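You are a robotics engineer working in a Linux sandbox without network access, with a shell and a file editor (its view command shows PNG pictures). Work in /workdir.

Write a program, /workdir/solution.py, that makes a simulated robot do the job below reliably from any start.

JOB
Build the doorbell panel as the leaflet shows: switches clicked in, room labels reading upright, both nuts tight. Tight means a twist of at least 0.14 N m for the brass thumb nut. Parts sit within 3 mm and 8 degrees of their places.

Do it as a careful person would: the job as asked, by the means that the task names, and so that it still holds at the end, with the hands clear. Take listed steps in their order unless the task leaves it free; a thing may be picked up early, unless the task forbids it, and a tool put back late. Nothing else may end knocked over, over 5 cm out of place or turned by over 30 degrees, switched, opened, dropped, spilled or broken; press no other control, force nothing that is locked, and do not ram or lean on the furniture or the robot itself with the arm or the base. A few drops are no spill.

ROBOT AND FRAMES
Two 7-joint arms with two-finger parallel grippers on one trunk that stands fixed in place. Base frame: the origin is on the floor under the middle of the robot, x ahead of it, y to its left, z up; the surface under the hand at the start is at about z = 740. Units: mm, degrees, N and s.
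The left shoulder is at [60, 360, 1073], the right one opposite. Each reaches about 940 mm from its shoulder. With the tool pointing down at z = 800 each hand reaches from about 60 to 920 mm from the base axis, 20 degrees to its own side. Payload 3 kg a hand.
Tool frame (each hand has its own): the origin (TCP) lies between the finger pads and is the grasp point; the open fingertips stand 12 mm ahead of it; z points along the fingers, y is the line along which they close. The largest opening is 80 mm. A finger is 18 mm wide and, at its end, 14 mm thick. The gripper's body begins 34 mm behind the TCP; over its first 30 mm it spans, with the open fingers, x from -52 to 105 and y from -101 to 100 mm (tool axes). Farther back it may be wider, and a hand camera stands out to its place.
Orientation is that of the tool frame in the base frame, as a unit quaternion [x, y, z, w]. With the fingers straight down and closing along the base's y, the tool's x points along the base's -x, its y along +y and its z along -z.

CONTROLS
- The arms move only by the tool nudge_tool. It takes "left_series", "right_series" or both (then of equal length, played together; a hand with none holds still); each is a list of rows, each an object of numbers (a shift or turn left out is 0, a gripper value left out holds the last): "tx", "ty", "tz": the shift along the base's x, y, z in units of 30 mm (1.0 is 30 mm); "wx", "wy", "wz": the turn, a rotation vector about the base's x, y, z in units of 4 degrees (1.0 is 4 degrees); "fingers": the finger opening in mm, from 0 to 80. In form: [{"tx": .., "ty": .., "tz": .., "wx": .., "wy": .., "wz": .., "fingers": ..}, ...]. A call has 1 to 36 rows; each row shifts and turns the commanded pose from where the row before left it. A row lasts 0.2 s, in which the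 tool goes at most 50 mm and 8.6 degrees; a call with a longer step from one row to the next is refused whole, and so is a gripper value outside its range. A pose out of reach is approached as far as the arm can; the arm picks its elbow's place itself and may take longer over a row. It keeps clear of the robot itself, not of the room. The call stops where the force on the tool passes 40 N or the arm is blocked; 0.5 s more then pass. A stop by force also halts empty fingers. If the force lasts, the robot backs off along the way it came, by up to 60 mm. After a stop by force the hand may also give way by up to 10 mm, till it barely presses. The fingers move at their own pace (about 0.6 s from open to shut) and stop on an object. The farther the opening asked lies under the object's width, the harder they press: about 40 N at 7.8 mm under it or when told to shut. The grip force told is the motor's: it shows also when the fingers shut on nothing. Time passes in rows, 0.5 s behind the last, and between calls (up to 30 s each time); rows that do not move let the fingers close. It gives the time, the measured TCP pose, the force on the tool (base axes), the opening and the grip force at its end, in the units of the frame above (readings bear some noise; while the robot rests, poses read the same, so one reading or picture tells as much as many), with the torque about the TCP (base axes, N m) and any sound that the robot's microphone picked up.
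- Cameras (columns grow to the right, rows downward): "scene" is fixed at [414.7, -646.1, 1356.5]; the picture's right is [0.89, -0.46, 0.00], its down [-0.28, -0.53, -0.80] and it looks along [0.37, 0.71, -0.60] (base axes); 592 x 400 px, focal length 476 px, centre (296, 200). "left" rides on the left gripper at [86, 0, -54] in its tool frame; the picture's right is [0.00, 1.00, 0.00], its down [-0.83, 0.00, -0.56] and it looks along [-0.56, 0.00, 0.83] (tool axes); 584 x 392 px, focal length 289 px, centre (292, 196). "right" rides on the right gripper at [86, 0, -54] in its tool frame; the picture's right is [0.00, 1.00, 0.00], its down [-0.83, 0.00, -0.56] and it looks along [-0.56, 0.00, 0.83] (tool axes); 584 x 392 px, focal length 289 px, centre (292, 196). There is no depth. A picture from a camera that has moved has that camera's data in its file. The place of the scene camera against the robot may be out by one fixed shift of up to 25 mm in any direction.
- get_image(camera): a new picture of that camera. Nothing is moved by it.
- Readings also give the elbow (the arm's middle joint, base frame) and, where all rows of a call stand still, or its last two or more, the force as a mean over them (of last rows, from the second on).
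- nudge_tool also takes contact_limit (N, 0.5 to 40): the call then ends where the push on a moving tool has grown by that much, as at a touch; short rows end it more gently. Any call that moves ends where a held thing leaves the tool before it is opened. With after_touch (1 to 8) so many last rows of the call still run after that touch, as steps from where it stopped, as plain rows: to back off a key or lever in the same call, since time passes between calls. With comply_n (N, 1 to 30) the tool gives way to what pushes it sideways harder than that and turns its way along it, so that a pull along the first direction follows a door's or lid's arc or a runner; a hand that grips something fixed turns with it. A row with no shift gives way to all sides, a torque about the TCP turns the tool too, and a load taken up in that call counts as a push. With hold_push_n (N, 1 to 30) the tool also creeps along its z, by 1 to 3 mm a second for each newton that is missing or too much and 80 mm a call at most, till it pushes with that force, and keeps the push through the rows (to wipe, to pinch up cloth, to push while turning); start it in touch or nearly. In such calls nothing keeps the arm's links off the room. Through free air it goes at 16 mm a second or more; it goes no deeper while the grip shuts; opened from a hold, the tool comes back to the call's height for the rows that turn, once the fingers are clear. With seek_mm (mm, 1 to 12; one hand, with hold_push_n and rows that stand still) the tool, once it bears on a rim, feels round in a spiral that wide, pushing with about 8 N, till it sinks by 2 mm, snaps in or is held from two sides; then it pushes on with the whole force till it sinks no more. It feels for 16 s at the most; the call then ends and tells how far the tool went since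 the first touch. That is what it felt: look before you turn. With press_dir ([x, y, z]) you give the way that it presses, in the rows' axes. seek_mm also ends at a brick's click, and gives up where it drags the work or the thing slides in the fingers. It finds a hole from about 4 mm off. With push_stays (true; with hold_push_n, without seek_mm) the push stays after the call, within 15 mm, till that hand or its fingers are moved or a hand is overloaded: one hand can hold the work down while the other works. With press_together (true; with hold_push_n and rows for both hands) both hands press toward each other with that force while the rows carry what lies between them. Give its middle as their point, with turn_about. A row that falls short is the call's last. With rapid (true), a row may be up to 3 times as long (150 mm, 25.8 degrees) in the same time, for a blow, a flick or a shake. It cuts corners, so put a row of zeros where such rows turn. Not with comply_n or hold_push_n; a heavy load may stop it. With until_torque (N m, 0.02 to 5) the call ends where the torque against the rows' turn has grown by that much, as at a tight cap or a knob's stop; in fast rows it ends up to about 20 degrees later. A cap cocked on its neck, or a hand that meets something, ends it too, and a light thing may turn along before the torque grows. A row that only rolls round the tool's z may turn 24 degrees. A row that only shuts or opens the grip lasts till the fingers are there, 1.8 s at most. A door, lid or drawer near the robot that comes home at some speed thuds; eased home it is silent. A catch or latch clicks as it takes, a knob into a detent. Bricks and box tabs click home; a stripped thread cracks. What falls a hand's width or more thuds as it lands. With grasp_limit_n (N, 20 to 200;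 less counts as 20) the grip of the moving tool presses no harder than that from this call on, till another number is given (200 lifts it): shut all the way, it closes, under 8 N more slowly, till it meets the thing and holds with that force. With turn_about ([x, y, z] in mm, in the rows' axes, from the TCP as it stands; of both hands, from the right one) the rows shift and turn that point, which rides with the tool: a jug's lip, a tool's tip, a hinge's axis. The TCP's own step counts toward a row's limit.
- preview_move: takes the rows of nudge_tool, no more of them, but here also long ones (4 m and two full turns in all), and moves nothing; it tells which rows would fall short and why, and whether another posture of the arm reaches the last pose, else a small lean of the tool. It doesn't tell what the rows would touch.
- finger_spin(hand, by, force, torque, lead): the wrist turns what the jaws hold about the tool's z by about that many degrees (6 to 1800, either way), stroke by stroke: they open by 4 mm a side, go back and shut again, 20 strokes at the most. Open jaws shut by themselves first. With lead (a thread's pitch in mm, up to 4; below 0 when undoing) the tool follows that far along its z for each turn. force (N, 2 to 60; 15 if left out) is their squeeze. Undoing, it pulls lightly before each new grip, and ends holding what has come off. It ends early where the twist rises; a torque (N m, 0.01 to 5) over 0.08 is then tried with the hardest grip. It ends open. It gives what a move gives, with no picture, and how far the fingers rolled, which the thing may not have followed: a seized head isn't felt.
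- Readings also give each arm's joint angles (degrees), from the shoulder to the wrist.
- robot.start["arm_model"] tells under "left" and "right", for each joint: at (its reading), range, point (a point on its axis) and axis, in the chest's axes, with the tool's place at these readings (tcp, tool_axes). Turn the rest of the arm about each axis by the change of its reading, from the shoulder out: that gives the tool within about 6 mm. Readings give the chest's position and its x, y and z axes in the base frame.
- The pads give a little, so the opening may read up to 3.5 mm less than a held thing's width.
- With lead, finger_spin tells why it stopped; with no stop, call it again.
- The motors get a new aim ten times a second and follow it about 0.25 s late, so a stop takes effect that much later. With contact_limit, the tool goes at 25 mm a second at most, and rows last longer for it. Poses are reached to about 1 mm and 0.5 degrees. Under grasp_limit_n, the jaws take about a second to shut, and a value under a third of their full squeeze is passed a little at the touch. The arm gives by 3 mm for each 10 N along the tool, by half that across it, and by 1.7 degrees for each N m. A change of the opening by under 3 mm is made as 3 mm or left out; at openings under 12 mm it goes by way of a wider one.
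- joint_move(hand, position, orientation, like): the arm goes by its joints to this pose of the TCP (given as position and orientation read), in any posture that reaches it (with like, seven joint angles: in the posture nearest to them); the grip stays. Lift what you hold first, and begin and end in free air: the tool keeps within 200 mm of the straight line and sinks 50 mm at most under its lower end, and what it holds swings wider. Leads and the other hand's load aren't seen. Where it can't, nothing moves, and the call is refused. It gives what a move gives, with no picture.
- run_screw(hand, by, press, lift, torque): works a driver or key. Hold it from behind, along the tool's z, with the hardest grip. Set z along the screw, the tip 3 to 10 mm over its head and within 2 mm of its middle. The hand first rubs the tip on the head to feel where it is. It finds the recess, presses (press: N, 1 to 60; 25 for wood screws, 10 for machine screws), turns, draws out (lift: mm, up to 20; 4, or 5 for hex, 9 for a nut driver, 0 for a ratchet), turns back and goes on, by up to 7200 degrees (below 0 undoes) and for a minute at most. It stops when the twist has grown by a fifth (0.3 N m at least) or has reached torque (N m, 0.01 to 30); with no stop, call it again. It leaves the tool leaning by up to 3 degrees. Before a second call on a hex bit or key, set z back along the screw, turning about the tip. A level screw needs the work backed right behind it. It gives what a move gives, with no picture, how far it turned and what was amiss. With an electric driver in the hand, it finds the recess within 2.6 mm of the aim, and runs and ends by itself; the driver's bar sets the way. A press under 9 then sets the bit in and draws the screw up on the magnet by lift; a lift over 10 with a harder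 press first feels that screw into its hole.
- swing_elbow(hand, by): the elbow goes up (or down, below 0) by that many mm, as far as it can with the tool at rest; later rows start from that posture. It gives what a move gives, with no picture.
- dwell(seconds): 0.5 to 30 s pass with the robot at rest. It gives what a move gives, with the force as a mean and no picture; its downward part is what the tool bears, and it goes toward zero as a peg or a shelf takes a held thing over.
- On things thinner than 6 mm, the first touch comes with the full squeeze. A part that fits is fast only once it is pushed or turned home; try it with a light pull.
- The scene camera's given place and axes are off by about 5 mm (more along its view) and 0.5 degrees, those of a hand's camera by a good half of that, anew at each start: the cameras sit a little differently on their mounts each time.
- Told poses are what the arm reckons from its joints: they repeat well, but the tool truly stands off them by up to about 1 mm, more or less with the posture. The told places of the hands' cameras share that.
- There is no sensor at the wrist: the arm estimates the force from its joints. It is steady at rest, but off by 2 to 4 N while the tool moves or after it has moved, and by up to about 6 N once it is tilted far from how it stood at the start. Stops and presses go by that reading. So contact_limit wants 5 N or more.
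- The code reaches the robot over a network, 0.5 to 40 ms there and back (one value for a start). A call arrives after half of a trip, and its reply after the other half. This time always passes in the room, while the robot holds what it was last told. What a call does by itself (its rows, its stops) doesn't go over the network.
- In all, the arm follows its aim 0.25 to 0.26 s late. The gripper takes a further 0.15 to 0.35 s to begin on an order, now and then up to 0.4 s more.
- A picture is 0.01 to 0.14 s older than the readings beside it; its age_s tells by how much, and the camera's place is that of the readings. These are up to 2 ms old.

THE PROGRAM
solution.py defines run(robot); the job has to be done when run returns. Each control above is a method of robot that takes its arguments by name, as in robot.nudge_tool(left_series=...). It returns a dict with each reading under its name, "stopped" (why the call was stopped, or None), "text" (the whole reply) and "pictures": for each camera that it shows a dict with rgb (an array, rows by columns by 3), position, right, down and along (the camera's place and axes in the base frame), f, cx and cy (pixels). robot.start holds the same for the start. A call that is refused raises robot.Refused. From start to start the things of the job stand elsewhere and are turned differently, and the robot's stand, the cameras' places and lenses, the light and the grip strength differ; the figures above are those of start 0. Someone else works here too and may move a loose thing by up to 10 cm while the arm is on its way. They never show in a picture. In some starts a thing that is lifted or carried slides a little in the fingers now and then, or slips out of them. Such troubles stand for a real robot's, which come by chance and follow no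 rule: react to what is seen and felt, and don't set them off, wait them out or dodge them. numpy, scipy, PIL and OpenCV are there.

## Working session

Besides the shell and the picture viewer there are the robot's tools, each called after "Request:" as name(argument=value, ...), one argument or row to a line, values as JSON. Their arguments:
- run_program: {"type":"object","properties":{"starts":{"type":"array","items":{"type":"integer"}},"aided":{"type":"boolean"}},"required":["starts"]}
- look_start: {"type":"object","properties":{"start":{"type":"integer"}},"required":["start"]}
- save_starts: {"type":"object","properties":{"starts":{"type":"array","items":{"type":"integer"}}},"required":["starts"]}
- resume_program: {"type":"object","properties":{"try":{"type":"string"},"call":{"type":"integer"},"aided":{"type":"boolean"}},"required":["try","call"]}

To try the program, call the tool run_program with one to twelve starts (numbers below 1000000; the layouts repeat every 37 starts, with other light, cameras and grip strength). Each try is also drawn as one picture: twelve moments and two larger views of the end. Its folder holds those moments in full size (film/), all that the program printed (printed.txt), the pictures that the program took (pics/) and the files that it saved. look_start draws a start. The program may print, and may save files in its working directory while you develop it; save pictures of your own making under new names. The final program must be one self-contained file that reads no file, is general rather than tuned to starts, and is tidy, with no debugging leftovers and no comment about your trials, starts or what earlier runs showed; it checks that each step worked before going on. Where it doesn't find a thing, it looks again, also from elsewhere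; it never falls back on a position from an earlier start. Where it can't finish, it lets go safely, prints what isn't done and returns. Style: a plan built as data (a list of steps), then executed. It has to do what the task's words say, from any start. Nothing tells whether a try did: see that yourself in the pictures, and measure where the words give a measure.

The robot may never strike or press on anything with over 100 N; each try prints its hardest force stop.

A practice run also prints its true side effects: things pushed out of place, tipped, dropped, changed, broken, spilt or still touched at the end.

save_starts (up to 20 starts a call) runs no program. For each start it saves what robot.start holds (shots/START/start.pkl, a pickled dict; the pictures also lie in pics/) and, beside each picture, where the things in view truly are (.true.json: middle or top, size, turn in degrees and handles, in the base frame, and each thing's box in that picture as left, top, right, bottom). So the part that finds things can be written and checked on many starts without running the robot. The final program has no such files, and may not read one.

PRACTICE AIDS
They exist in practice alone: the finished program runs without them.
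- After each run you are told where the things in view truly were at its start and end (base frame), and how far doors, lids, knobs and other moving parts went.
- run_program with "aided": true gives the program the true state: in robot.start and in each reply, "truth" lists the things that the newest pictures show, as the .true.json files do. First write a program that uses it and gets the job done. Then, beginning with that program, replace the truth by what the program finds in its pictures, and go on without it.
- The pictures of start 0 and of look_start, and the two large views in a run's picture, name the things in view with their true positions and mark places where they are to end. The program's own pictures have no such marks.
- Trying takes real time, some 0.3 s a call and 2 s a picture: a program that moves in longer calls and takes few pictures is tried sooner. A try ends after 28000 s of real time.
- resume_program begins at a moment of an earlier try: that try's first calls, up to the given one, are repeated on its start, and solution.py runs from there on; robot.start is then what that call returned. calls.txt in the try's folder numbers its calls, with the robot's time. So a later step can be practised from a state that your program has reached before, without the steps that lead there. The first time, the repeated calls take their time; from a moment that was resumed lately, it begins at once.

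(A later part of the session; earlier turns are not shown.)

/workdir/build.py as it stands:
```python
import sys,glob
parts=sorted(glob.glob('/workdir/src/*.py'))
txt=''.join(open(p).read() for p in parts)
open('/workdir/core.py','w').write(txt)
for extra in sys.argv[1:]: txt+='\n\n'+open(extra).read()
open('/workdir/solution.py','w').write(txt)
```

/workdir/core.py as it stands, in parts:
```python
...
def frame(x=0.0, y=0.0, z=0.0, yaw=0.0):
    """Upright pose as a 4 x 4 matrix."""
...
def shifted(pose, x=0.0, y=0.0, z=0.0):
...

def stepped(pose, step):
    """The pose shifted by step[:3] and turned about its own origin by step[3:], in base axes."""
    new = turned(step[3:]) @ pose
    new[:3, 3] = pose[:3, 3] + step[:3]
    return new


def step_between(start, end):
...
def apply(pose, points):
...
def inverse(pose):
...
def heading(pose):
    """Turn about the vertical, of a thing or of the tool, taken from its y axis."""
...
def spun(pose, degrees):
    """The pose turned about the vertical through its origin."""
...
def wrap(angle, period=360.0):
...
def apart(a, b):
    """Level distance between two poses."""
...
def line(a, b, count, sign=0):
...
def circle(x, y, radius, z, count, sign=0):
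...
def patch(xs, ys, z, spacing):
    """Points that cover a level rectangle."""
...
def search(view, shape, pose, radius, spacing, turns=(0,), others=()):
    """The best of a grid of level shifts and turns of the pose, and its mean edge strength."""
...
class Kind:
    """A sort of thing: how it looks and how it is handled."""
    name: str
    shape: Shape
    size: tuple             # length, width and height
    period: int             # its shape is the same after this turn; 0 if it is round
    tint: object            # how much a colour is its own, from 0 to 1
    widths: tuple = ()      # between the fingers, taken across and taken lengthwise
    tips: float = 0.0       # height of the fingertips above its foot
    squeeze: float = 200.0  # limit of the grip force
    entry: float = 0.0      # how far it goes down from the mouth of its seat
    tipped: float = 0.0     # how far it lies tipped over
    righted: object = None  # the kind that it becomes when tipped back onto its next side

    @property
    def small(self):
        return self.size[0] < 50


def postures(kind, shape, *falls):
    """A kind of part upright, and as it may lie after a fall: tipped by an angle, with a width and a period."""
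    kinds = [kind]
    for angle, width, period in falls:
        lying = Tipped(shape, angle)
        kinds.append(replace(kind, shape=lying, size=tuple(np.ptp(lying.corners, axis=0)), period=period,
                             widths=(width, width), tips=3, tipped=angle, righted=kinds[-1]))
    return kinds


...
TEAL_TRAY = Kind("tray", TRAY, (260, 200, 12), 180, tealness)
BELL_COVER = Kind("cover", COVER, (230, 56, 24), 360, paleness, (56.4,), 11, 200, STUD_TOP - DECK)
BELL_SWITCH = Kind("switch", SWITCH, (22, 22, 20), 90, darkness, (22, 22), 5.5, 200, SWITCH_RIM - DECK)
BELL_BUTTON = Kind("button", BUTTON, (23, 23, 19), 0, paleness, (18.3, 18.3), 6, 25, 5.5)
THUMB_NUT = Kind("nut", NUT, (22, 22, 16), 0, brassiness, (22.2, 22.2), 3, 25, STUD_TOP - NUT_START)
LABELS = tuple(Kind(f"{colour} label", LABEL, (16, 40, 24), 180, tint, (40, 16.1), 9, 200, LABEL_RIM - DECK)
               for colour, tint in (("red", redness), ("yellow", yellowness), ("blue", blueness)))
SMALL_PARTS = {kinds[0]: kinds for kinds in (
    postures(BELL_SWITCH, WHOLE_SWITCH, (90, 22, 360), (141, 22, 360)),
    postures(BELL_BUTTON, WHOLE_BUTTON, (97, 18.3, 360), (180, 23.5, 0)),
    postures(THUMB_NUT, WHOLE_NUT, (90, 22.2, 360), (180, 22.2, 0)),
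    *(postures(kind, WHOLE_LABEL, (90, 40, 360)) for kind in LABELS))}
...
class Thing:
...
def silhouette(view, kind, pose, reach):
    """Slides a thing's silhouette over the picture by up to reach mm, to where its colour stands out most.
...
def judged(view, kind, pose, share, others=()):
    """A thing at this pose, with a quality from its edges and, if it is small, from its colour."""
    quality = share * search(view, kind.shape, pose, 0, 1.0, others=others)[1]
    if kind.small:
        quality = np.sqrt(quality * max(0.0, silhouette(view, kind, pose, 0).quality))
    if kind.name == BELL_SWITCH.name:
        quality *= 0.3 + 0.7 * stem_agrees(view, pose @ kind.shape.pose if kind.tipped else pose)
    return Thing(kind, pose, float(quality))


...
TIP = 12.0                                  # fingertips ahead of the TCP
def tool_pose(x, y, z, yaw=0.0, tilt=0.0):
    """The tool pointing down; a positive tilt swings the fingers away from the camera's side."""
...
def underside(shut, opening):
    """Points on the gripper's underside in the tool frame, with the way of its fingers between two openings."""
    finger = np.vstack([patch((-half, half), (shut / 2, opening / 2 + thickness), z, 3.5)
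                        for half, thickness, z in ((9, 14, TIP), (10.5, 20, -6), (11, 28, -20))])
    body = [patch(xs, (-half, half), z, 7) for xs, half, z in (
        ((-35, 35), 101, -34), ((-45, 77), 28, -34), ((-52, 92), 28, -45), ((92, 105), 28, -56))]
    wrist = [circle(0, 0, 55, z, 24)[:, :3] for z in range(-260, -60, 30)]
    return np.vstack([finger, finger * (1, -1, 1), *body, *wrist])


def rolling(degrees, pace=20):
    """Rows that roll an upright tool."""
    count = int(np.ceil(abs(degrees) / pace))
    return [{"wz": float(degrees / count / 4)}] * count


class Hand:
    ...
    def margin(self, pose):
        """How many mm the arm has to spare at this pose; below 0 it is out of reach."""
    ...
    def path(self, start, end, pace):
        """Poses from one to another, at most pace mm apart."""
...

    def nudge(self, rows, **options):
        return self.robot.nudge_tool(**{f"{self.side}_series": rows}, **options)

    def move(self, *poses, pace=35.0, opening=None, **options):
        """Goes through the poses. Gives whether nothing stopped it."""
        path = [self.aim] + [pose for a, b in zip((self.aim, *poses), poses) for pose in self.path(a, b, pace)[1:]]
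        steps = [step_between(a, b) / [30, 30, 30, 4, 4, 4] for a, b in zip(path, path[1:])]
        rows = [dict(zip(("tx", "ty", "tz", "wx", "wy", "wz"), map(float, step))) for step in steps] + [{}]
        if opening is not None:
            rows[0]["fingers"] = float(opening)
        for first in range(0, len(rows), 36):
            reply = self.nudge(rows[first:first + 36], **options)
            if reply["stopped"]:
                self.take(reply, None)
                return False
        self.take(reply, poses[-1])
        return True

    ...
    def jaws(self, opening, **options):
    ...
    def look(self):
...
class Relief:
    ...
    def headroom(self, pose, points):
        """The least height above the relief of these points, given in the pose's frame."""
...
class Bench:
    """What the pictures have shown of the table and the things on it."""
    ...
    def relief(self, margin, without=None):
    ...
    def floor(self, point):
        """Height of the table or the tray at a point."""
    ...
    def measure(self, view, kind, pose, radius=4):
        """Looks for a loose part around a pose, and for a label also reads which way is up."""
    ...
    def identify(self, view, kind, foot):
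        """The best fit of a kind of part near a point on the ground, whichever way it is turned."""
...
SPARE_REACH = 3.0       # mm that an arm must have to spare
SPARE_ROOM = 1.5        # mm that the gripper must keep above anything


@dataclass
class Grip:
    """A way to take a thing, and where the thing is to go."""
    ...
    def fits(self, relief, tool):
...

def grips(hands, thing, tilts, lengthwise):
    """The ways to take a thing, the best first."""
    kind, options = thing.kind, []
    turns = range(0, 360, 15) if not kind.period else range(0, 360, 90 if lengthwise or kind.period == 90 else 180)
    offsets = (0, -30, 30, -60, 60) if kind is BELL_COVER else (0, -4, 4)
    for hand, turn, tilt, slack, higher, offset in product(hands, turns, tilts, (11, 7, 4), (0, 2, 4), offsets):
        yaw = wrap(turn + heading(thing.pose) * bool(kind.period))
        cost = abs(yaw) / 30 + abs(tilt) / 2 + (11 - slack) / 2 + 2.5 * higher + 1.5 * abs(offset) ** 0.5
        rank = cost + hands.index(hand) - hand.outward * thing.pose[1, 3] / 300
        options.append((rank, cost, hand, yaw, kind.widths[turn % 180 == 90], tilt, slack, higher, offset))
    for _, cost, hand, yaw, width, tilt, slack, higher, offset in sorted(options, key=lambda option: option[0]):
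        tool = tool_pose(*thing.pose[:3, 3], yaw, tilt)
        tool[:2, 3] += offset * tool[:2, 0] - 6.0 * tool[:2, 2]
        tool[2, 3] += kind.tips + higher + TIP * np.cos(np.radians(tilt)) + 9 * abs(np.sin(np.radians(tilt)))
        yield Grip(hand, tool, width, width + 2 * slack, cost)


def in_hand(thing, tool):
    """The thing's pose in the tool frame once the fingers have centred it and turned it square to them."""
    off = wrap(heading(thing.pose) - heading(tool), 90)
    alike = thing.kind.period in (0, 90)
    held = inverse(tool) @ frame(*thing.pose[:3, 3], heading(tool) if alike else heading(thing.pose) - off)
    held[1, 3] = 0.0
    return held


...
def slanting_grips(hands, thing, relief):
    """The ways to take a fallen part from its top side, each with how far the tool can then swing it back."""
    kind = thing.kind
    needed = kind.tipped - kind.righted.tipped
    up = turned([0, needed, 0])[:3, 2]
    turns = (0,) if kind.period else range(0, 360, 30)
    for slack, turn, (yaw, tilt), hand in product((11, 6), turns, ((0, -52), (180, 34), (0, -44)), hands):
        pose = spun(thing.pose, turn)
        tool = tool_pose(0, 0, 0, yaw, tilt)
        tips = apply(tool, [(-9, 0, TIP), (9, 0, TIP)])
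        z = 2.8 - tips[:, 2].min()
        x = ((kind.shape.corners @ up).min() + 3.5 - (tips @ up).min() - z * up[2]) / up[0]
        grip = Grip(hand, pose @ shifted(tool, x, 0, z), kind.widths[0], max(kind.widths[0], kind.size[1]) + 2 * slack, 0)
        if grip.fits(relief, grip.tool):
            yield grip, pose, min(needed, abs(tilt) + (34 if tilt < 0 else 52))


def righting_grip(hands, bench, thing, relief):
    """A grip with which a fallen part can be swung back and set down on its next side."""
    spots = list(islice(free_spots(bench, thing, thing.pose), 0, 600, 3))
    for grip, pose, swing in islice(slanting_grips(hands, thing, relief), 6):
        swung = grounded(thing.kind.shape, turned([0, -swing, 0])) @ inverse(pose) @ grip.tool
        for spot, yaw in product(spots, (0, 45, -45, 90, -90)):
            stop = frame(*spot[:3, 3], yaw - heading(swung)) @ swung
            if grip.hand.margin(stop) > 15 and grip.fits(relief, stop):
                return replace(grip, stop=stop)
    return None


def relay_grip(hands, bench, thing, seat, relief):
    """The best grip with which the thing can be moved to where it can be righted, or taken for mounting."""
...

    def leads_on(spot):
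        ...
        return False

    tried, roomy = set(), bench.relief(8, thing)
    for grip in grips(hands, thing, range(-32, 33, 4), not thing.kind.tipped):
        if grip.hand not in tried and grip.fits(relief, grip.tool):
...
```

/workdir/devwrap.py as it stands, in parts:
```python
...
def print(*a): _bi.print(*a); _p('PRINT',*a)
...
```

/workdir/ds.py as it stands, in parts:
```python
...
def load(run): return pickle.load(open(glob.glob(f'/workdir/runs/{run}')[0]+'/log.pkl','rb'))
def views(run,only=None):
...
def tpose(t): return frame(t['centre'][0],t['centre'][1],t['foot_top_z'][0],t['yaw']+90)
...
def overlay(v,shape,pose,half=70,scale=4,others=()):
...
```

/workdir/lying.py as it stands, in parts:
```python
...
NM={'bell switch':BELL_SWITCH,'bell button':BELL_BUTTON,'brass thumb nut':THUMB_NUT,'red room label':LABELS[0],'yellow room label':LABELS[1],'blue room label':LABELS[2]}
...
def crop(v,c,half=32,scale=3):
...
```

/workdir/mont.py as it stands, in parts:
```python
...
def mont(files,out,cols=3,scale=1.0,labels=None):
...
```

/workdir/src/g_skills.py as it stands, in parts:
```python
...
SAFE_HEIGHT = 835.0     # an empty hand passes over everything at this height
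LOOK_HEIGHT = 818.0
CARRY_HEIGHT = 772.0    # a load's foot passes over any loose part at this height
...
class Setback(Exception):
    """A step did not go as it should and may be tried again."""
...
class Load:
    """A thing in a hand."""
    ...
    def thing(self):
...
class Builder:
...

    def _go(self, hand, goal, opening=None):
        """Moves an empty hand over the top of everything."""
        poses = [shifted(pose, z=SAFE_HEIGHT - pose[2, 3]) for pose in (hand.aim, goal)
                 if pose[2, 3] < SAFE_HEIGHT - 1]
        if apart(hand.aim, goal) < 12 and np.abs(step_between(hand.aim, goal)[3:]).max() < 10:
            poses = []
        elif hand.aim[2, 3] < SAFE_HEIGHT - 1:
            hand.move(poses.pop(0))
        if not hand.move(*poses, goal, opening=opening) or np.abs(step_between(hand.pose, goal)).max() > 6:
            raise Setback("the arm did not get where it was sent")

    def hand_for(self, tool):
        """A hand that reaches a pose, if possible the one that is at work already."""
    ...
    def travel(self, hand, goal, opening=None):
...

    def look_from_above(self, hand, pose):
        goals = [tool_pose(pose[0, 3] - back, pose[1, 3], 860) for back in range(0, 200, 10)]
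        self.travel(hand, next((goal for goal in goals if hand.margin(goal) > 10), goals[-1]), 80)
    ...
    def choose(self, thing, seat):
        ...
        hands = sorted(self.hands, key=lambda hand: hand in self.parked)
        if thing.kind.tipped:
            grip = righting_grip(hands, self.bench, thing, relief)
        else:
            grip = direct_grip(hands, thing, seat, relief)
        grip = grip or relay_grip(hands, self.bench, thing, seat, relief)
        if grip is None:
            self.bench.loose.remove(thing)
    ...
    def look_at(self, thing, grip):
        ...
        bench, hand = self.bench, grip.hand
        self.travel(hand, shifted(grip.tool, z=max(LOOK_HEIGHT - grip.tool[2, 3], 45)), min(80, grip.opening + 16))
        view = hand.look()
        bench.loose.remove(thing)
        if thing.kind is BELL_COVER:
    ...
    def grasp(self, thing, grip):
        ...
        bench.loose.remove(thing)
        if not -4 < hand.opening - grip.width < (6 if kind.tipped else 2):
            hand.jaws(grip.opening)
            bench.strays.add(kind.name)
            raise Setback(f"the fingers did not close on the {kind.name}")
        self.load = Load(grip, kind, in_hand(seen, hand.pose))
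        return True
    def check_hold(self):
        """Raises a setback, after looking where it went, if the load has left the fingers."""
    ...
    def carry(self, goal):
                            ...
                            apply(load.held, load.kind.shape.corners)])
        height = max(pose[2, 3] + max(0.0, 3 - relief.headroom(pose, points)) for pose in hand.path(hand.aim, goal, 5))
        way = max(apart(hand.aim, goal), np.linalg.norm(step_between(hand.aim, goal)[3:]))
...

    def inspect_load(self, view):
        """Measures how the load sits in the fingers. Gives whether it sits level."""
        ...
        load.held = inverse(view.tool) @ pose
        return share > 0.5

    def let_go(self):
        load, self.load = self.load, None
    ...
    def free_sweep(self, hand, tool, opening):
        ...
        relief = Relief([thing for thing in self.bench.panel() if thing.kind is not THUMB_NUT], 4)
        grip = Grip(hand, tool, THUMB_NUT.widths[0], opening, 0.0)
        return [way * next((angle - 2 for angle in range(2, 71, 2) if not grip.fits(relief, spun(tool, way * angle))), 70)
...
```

```bash
cd /workdir && cat > t19.py <<'E'
from lying import *
ims=[]; tags=[]
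for run,ns,key in (('025_start8',(119,121,125,128,139,142,144),'yellow'),('025_start1',(63,),'nut'),('025_start1',(25,),'switch')):
    for i,s,v,tr in views(run,only=set(ns)):
        x=[t for t in tr if key in t['name'] and t['tilt']>5][0]; ims.append(crop(v,x['centre'],64,2)); tags.append(i)
        B=Bench(); B.trays=[Thing(TEAL_TRAY,tpose(t)) for t in tr if 'tray' in t['name']]; c=np.array(x['centre']); k=NM[x['name']]
        r=[B.identify(v,p,frame(c[0],c[1],B.floor(c)))[0] for p in SMALL_PARTS[k]]
        print(i,x['yaw'],[(round(t.quality,2),round(heading(t.pose))) for t in r], round(B.measure(v,r[1].kind,silhouette(v,r[1].kind,spun(r[1].pose,180),10).pose).quality,2))
mont(ims,'v/a.png',5,1.0,tags)
E
python3 t19.py
```

```text
119 55.0 [(0.36, -35), (0.45, 145)] 0.31
121 55.0 [(0.25, 146), (0.5, 146)] 0.32
125 55.0 [(0.34, -6), (0.58, -35)] 0.58
128 55.0 [(0.41, 146), (0.77, 145)] 0.5Traceback (most recent call last):
  File "/workdir/t19.py", line 7, in <module>
    r=[B.identify(v,p,frame(c[0],c[1],B.floor(c)))[0] for p in SMALL_PARTS[k]]
       ~~~~~~~~~~~~~~~~~~~~~~~~~~~~~~~~~~~~~~~~~~~^^^
IndexError: list index out of range
```

View /workdir/v/a.png

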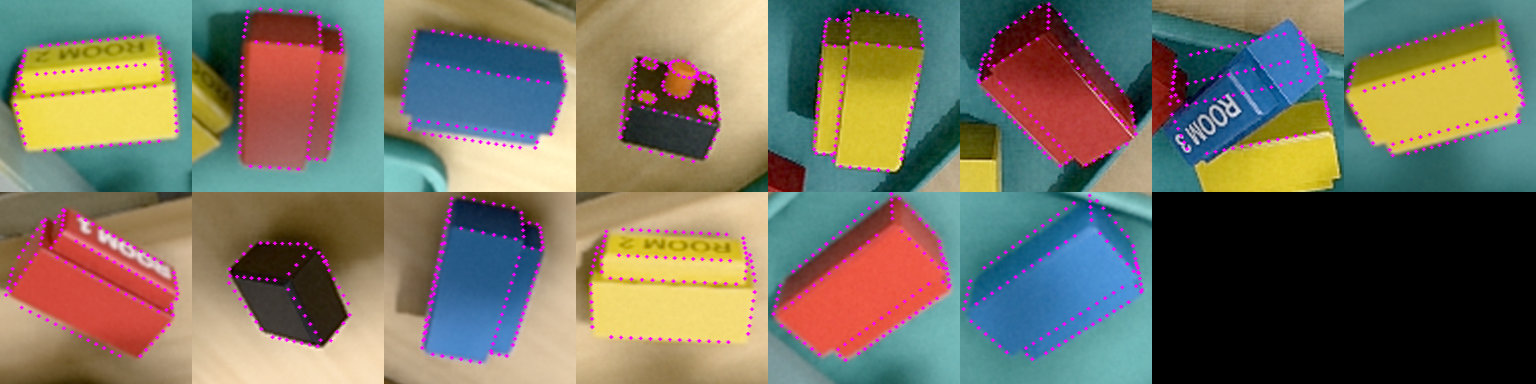

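```bash
cd /workdir && sed -i 's/        r=\[B.identify(v,p,frame(c\[0\],c\[1\],B.floor(c)))\[0\] for p in SMALL_PARTS\[k\]\]/        r=sum([B.identify(v,p,frame(c[0],c[1],B.floor(c))) for p in SMALL_PARTS[k]],[])\n        if len(r)<2: continue/' t19.py && python3 t19.py | tail -4
```

```text
142 -5.0 [(0.32, 85), (0.49, 86)] 0.38
144 -5.0 [(0.48, 86), (0.57, 86)] 0.56
63 -128.0 [(0.68, 0), (0.53, 108), (0.67, 0)] 0.49
25 92.0 [(0.06, 2), (0.09, -143), (0.61, -88)] 0.06
```

View /workdir/v/a.png

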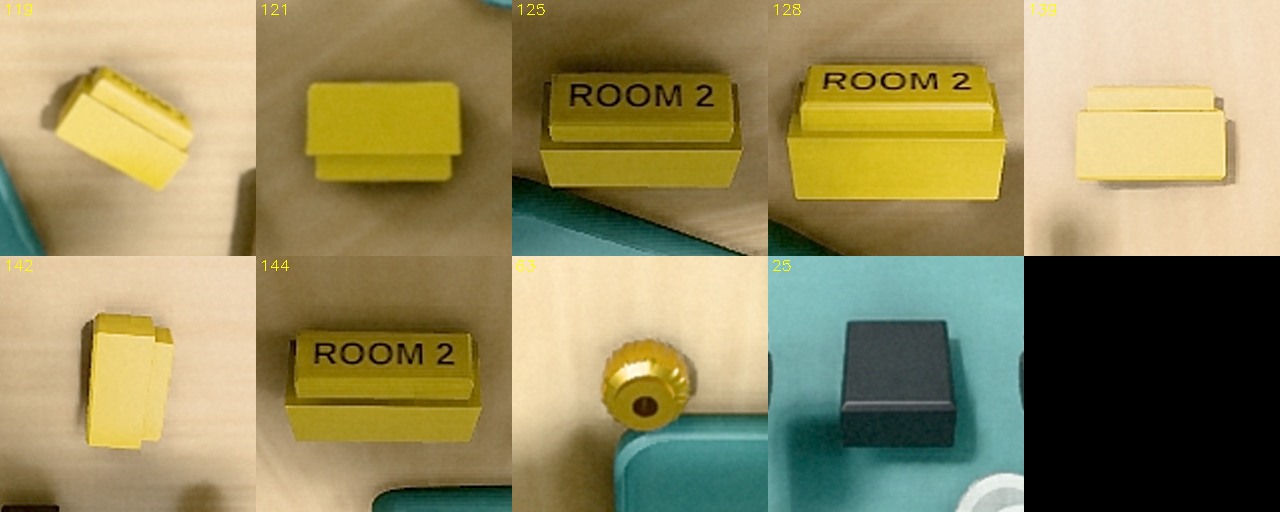

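```bash
cd /workdir && cat > ed.py <<'E'
def sub(p,a,b):
    p='/workdir/src/'+[f for f in __import__('os').listdir('/workdir/src') if f[0]==p][0] if len(p)==1 else p
    s=open(p).read(); assert s.count(a)==1,(p,s.count(a),a); open(p,'w').write(s.replace(a,b))
def between(p,a,b,new):
    p='/workdir/src/'+[f for f in __import__('os').listdir('/workdir/src') if f[0]==p][0]
    s=open(p).read(); i=s.index(a); j=s.index(b,i); open(p,'w').write(s[:i]+new+s[j:])
E
python3 - <<'E'
from ed import *
between('d','    body = [patch(xs','\n\ndef rolling','''    body = [patch(xs, (-half, half), z, 7) for xs, half, z in (
        ((-33, 33), 101, -34), ((-45, 77), 28, -34), ((-52, 92), 28, -45), ((92, 105), 28, -56))]
    sides = [line((x, -half, z), (x, half, z), half // 3, 0)[:, :3]
             for x, half in ((-33, 130), (33, 130), (-52, 36), (105, 36)) for z in range(-105, -54, 10)]
    wrist = [circle(0, 0, 55, z, 24)[:, :3] for z in range(-260, -90, 30)]
    return np.vstack([finger, finger * (1, -1, 1), *body, *sides, *wrist])
''')
sub('d','''    sides = [line((x, -half, z), (x, half, z), half // 3, 0)[:, :3]
             for x, half in ((-33, 130), (33, 130), (-52, 36), (105, 36)) for z in range(-105, -54, 10)]''',
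'''    sides = [patch((x, x), (-half, half), z, 7) for x, half, top in ((-33, 101, -44), (-52, 28, -55))
             for z in range(top, -100, -10)]''')
sub('d','''    def nudge(self''','''    def route(self, start, end):
        """Poses that lead from one to another, by way of points nearer to the shoulder if its reach asks for that."""
        needed = min(2.0, self.margin(start), self.margin(end))
        for back in range(0, 160, 25):
            via = [shifted(pose, *(self.shoulder - pose[:3, 3])[:2] * back / 700) for pose in (start, end)]
            if min(map(self.margin, self.path(*via, 20))) > needed - 0.1:
                return via * (back > 0) + [end]
        return [end]

    def nudge(self''')
between('g','    def _go(self','    def hand_for(','''    def _go(self, hand, goal, opening=None):
        """Moves an empty hand over the top of everything."""
        poses = []
        if apart(hand.aim, goal) > 12 or np.abs(step_between(hand.aim, goal)[3:]).max() > 10:
            if hand.aim[2, 3] < SAFE_HEIGHT - 1:
                hand.move(raised(hand.aim, SAFE_HEIGHT))
            poses = hand.route(hand.aim, raised(goal, SAFE_HEIGHT))
        if not hand.move(*poses, goal, opening=opening) or np.abs(step_between(hand.pose, goal)).max() > 6:
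            raise Setback("the arm did not get where it was sent")

''')
sub('a','''def stepped(''','''def raised(pose, height):
    """The pose lifted to a height, unless it is higher already."""
    return shifted(pose, z=max(0.0, height - pose[2, 3]))


def stepped(''')
sub('d','''        path = [self.aim] + [pose for a, b in zip((self.aim, *poses), poses) for pose in self.path(a, b, pace)[1:]]
''','''        path = [self.aim] + [pose for a, b in zip((self.aim, *poses), poses) for pose in self.path(a, b, pace)[1:]]
''')
between('g','        height = max(pose[2, 3] + max(0.0, 3','    def inspect_load(','''        route = hand.route(hand.aim, goal)
        height = max(pose[2, 3] + max(0.0, 3 - relief.headroom(pose, points))
                     for start, end in zip([hand.aim] + route, route) for pose in hand.path(start, end, 5))
        way = max(apart(hand.aim, goal), np.linalg.norm(step_between(hand.aim, goal)[3:]))
        if way > 15:
            height = max(height + 2, CARRY_HEIGHT + hand.pose[2, 3] - load.thing.pose[2, 3])
        legs = [(goal, 12)]
        if way > 3:
            legs = [(raised(hand.aim, height), 12)] + [(raised(pose, height), 20) for pose in route] + legs
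        for pose, pace in legs:
            if np.abs(step_between(hand.aim, pose)).max() > (0.4 if pose is goal else 2.0):
                arrived = hand.move(pose, pace=pace)
                self.check_hold()
                if not arrived:
                    raise Setback(f"the {load.kind.name} met something on its way")

''')
sub('g','''        self.travel(hand, shifted(grip.tool, z=max(LOOK_HEIGHT - grip.tool[2, 3], 45)), min(80, grip.opening + 16))
        view = hand.look()
''','''        if thing.kind.tipped:
            view = self.look_from_above(hand, thing.pose, LOOK_HEIGHT)
        else:
            self.travel(hand, raised(shifted(grip.tool, z=45), LOOK_HEIGHT), min(80, grip.opening + 16))
            view = hand.look()
''')
sub('g','''    def look_from_above(self, hand, pose):
        goals = [tool_pose(pose[0, 3] - back, pose[1, 3], 860) for''','''    def look_from_above(self, hand, pose, height=860.0):
        goals = [tool_pose(pose[0, 3] - back, pose[1, 3], height) for''')
sub('g','''        if not -4 < hand.opening - grip.width < (6 if kind.tipped else 2):
            hand.jaws(grip.opening)
            bench.strays.add(kind.name)
            raise Setback(f"the fingers did not close on the {kind.name}")
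        self.load = Load(grip, kind, in_hand(seen, hand.pose))''','''        as_expected = -4 < hand.opening - grip.width < 2
        if not (as_expected or grip.stop is not None and 12 < hand.opening < grip.opening - 5):
            hand.jaws(grip.opening)
            bench.strays.add(kind.name)
            raise Setback(f"the fingers did not close on the {kind.name}")
        self.load = Load(grip if as_expected else replace(grip, width=hand.opening), kind, in_hand(seen, hand.pose))''')
# kinds: one width
sub('c','''    widths: tuple = ()      # between the fingers, taken across and taken lengthwise''','''    width: float = 0.0      # between the fingers, which close along its y axis''')
for a,b in (("(56.4,)","56.4"),("darkness, (22, 22)","darkness, 22.0"),("(18.3, 18.3)","18.3"),("(22.2, 22.2)","22.2"),("(40, 16.1)","40.0"),("widths=(width, width)","width=width")): sub('c',a,b)
sub('c','''    if kind.name == BELL_SWITCH.name:''','''    if kind.tipped == 180:      # the upright part has the same outline, so the match of the hole counts extra
        quality *= 1.15
    if kind.name == BELL_SWITCH.name:''')
between('f','def grips(','def in_hand(','''def grips(hands, thing, tilts, any_way):
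    """The ways to take a thing, the best first: square to it, or any way round."""
    kind, options = thing.kind, []
    offsets = (0, -4, 4) if kind.small else (0, -30, 30, -60, 60)
    for turn in range(0, 360, 15):
        yaw, width, skew = wrap(turn + heading(thing.pose) * bool(kind.period)), kind.width, 0
        if kind.period and turn % min(kind.period, 180):
            width, skew = np.ptp(kind.shape.corners @ frame(yaw=turn)[:3, 1]), 1 + abs(wrap(turn, 90))
        if skew and not (any_way and kind.small):
            continue
        for hand, tilt, slack, higher, offset in product(hands, tilts, (11, 7, 4), (0, 2, 4), offsets):
            cost = abs(yaw) / 30 + abs(tilt) / 2 + (11 - slack) / 2 + 2.5 * higher + 1.5 * abs(offset) ** 0.5 + skew
            rank = cost + hands.index(hand) - hand.outward * thing.pose[1, 3] / 300
            options.append((rank, cost, hand, yaw, width, tilt, slack, higher, offset))
    for _, cost, hand, yaw, width, tilt, slack, higher, offset in sorted(options, key=lambda option: option[0]):
        tool = tool_pose(*thing.pose[:3, 3], yaw, tilt)
        tool[:2, 3] += offset * tool[:2, 0] - 6.0 * tool[:2, 2]
        tool[2, 3] += kind.tips + higher + TIP * np.cos(np.radians(tilt)) + 9 * abs(np.sin(np.radians(tilt)))
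        yield Grip(hand, tool, round(width, 1), round(width + 2 * slack), cost)


''')
between('f','    for slack, turn, (yaw, tilt), hand in product(','def righting_grip','''    for (yaw, tilt), slack, turn, hand in product(SLANTS, (11, 6), turns, hands):
        pose, tool = spun(thing.pose, turn), tool_pose(0, 0, 0, yaw, tilt)
        tips = apply(tool, [(-9, 0, TIP), (9, 0, TIP)])
        z = 2.8 - tips[:, 2].min()
        x = ((kind.shape.corners @ up).min() + 3.5 - (tips @ up).min() - z * up[2]) / up[0]
        grip = Grip(hand, pose @ shifted(tool, x, 0, z), kind.width, round(kind.size[1] + 2 * slack), 0)
        swing = min(needed, abs(tilt - TILT_RANGE[tilt < 0]))
        if swing > needed - 20 and grip.fits(relief, grip.tool):
            yield grip, pose, swing


''')
sub('f','''SPARE_ROOM = 1.5        # mm that the gripper must keep above anything
''','''SPARE_ROOM = 1.5        # mm that the gripper must keep above anything
TILT_RANGE = (-52, 34)  # how far the tool can tilt with its fingertips at the table
SLANTS = ((180, 34), (0, -52), (0, -44), (180, 26), (0, -26))      # turns and tilts for taking a fallen part
''')
sub('f',"range(-32, 33, 4), not thing.kind.tipped)","range(-32, 33, 4), True)")
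s=open('src/g_skills.py').read().replace("THUMB_NUT.widths[0]","THUMB_NUT.width"); open('src/g_skills.py','w').write(s)
sub('g',"""        return share > 0.5

    def let_go""","""        return share > 0.4

    def let_go""")
E
python3 build.py devwrap.py; python3 t18.py nut button; for r in 022_start9 022_start2; do python3 sm.py $r; done; python3 acc.py '022_start9' | grep " H"; grep -l "in0.3" /dev/null; python3 sm.py '022_*' | grep -o "cov[^|]*|" | sort | uniq -c
```

```text
   1 40 bell button 97 z859 [0.51, 0.54, 0.35] [ 0.8 -1. ] 0.4s
   1 148 ss thumb nut 0 z818 [0.71, 0.62, 0.61] [ 1.5 -1. ] 0.6s
   10 121 ss thumb nut 0 z860 [0.62, 0.61, 0.54] [ 0.4 -0.1] 0.4s
   6 132 ss thumb nut 0 z859 [0.6, 0.56, 0.5] [-0.8  0.7] 0.4s
   6 149 ss thumb nut 0 z860 [0.62, 0.55, 0.5] [-0.6  1.2] 0.4s
   6 151 ss thumb nut 0 z818 [0.57, 0.47, 0.46] [-0.3  1.1] 0.4s
82 0
== runs/022_start9    #691 t1351.5 nudge 
 | swi i rub6 p12 p20!  | swi i p12 p20!  | swi i p12 p20!  | red i  | yel in0.69(0.6,-0.3) p7 rub7 in0.86(1.6,-1.2) p7 rub7 in0.81(1.9,-1.4) p7 rub7 <<< mount RAISED Miss('the yellow label did not go down into its place')>> <<PRINT set the yellow label upright: the yellow label did not go down into its place>> relay  | yel in0.75(1.4,1.6) p7 rub7 in0.67(1.3,2.0) p7 rub7 in0.71(0.7,2.5) p7 rub7  | blu i p7  | but i  | but in0.68(-0.2,-0.2) p7  | but in0.65(1.6,1.1) p7  | cov in0.34(-1.6,0.3) <<PRINT put the cover on: the cover sits askew in the fingers>> relay  | cov i  | nut i s0.74  | tig .01 .0 -.05 -.04 -.03 -.05 -.04 .0 .08 .08 .0 .09 .05 .04 .05 .03 <<PRINT tighten nut 1: the nut is not tight on the cover>>  | tig .09 .13 .09 .06 .01 .02 .09 .08 .06 .04 -.07 .12 .02 .11 .08 .03 <<PRINT tighten nut 1: the nut is not tight on the cover>>  | tig .09 .09 .1 .08 .07 .11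 .1 .09 .09 .11 .11 .18 .1 .12 .15 s0.65  | nut SLIP <<PRINT set nut 2 on its stud: the nut slipped out of the fingers>>  | nut in0.61(0.2,-0.4)  | tig .13 .17 .1 .06 .11 .19 s0.71 <<PRINT The doorbell panel is built.>>
== runs/022_start2    #449 t942.4 nudge r
 | swi i p12 p20 p30!  | swi i p12 p20!  | swi i rub6 p12 p20 p30!  | red i  | yel i p7 rub7  | blu i p7  | but in0.65(0.8,1.3) p7  | but in0.58(1.0,1.3)  | but <<PRINT set button 3: no button could be taken>>  | but relay i  | cov SLIP <<PRINT put the cover on: the cover slipped out of the fingers>>  | cov i  | nut in0.49(0.4,-0.3) <<PRINT set nut 1 on its stud: the nut sits askew in the fingers>> relay  | nut in0.62(0.4,-0.3)  | tig .32 .1 .22  | nut in0.67(0.3,-0.6) p7 rub7  | tig .22 .05 .37 <<PRINT The doorbell panel is built.>>
 H rswi#28(-0.6,0.4,0.5) lswi#48(-0.1,-0.3,0.2) lswi#66(-0.9,-0.3,0.6) rred#85(-0.8,0.3,0.8) ryel#101(-1.3,0.3,0.6) ryel#108(-1.8,1.1,1.1) ryel#115(-2.7,1.1,1.1) ryel#138(-1.9,0.3,1.5) ryel#145(-1.3,-0.6,0.5) ryel#152(-1.2,0.2,0.3) rblu#170(-0.0,-0.2,0.1) lbut#188(-0.1,-0.6,1.0) lbut#203(-0.3,-0.7,1.2) lbut#219(-1.8,-0.8,-0.3) rcov#239(1.5,-1.5,3.7) rcov#261(-0.7,0.4,-0.0) lnut#280(0.2,-0.2,0.6) lnut#619(0.4,0.0,0.6)
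      1 cov SLIP <<PRINT put the cover on: the cover slipped out of the fingers>>  |
     12 cov i  |
      1 cov in0.34(-1.6,0.3) <<PRINT put the cover on: the cover sits askew in the fingers>> relay  |
      3 cover>>  |
```

```bash
cd /workdir && cat > t20.py <<'E'
from lying import *
import sys
ims=[]; tags=[]
for run,ns,key in (('022_start9',(101,115,138),'yellow'),('022_start9',(219,),'button'),('022_start9',(239,),'l cover'),('022_start2',(),'nut')):
    L=open(f'runs/{run}/trace.txt').read()
    if not ns: ns=[int(re.search(r'#(\d+) look\n     inspect_load q\S+ sh0.49',L)[1])]
    for i,s,v,tr in views(run,only=set(ns)):
        x=max([t for t in tr if key in t['name'] and 'tray' not in t['name']],key=lambda t:t['foot_top_z'][0]); k=NM.get(x['name'],BELL_COVER)
        e=np.array(re.search(r'#%d look\n     inspect_load q\S+ sh\S+ \((.*?)\)'%i,L)[1].split(),float)
        print(i,x,e,(inverse(v.tool)@tpose(x))[:3,3].round(1)); ims.append(overlay(v,k.shape,frame(*e[:4]),100,2)); tags.append(i)
mont(ims,'v/a.png',3,1.0,tags)
E
python3 t20.py
```

```text
101 {'name': 'yellow room label', 'centre': [666.0, -15.0, 784.0], 'size': [40.0, 16.0, 24.0], 'yaw': -96.0, 'tilt': 0, 'foot_top_z': [772.0, 797.0]} [ 6.6468e+02 -1.4690e+01  7.7265e+02 -6.1600e+00  1.3000e-01] [-0.5 -0.2 20.3]
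115 {'name': 'yellow room label', 'centre': [667.0, -16.0, 784.0], 'size': [40.0, 16.0, 24.0], 'yaw': -96.0, 'tilt': 0, 'foot_top_z': [772.0, 796.0]} [ 6.6433e+02 -1.4950e+01  7.7308e+02 -6.3400e+00  1.5000e-01] [-0.6 -0.3 19.6]
138 {'name': 'yellow room label', 'centre': [666.0, -15.0, 782.0], 'size': [40.0, 16.0, 24.0], 'yaw': -96.0, 'tilt': 0, 'foot_top_z': [770.0, 795.0]} [ 6.6413e+02 -1.4720e+01  7.7154e+02 -5.7100e+00  2.2000e-01] [ 0.1  0.1 23.9]
219 {'name': 'bell button', 'centre': [581.0, -6.0, 797.0], 'size': [23.0, 23.0, 19.0], 'yaw': 79.0, 'tilt': 0, 'foot_top_z': [787.0, 806.0]} [ 5.7924e+02 -6.8100e+00  7.8673e+02 -5.4700e+00  2.8000e-01] [-0.4  1.  20.6]
239 {'name': 'bell cover', 'centre': [657.0, 47.0, 809.0], 'size': [56.0, 230.0, 24.0], 'yaw': -95.0, 'tilt': 0, 'foot_top_z': [797.0, 822.0]} [ 6.5852e+02  4.5500e+01  8.0069e+02 -4.4800e+00  1.4000e-01] [ 0.2 -0.4 27.3]
315 {'name': 'brass thumb nut', 'centre': [550.0, -78.0, 809.0], 'size': [22.0, 22.0, 16.0], 'yaw': 102.0, 'tilt': 0, 'foot_top_z': [801.0, 817.0]} [ 5.4917e+02 -7.8200e+01  8.0121e+02  1.2090e+01  4.0000e-01] [-4.9  0.  14.5]
```

View /workdir/v/a.png

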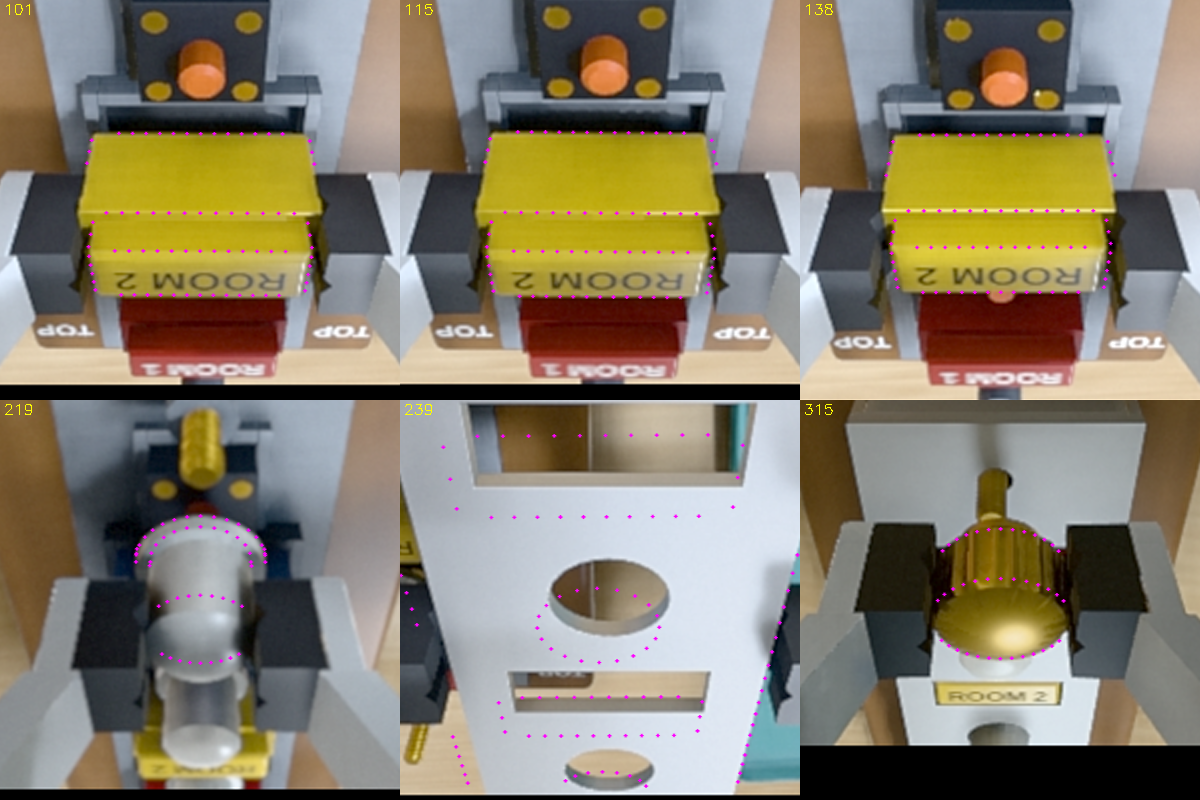

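```bash
cd /workdir; ls; wc -l src/*; cat src/h_plan.py
```

```text
acc.py
build.py
bundle.py
col.py
core.py
dev.py
devwrap.py
ds.py
ds6.py
ed.py
exp1.py
exp2.py
exp3.py
exp4.py
exp5.py
exp6.py
exp7.py
exp8.py
exp9.py
f2.py
f3.py
f4.py
fit0.py
fitplate.py
g1.pkl
g2.pkl
g3.pkl
lib0.py
lk.py
lying.py
mont.py
o1
o2
ov.py
pics
r1.pkl
r2.pkl
runs
shots
sm.py
solution.py
src
st2.py
start0
stats.py
t1.py
t10.py
t11.py
t12.py
t13.py
t14.py
t15.py
t16.py
t17.py
t18.py
t19.py
t2.py
t20.py
t3.py
t4.py
t5.py
t6.py
t7.py
t8.py
t9.py
trace.txt
v
vw.py
  256 src/a_geometry.py
  158 src/b_fitting.py
  240 src/c_seeing.py
  177 src/d_arm.py
  159 src/e_bench.py
  155 src/f_grips.py
  462 src/g_skills.py
   54 src/h_plan.py
 1661 total


# ---------------------------------------------------------------- the plan

@dataclass(frozen=True)
class Step:
    name: str
    action: object
    arguments: tuple = ()


PLAN = [
    Step("find the parts", Builder.survey),
    Step("draw the back plate within reach", Builder.draw_plate_near),
    *[Step(f"click in switch {number}", Builder.mount, (BELL_SWITCH, x, DECK, Builder.click_in))
      for number, x in enumerate(SWITCH_X, 1)],
    *[Step(f"set the {kind.name} upright", Builder.mount, (kind, x, DECK, Builder.insert))
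      for kind, x in zip(LABELS, LABEL_X)],
    *[Step(f"set button {number}", Builder.mount, (BELL_BUTTON, x, BUTTON_SEAT, Builder.insert))
      for number, x in enumerate(SWITCH_X, 1)],
    Step("put the cover on", Builder.mount, (BELL_COVER, 0.0, DECK, Builder.insert)),
    *[step for number, x in enumerate(STUD_X, 1) for step in (
        Step(f"set nut {number} on its stud", Builder.mount, (THUMB_NUT, x, NUT_START, Builder.insert)),
        Step(f"tighten nut {number}", Builder.tighten, (x,)))],
    Step("slide the panel back to where the plate lay", Builder.put_plate_back),
]
ATTEMPTS = 5


def attempt(robot, action, *arguments):
    """Gives None if the action went through, else what went wrong."""
    try:
        action(*arguments)
    except (Setback, robot.Refused) as trouble:
        return str(trouble)
    return None


def run(robot):
    builder = Builder(robot)
    undone = list(PLAN)
    failures = 0
    while undone and failures < ATTEMPTS:
        step = undone[0]
        trouble = attempt(robot, step.action, builder, *step.arguments)
        if trouble:
            print(f"{step.name}: {trouble}")
            attempt(robot, builder.recover)
            failures += 1
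        else:
            undone.pop(0)
            failures = 0
    attempt(robot, builder.withdraw)
    print("Not done: " + "; ".join(step.name for step in undone) if undone else "The doorbell panel is built.")
```

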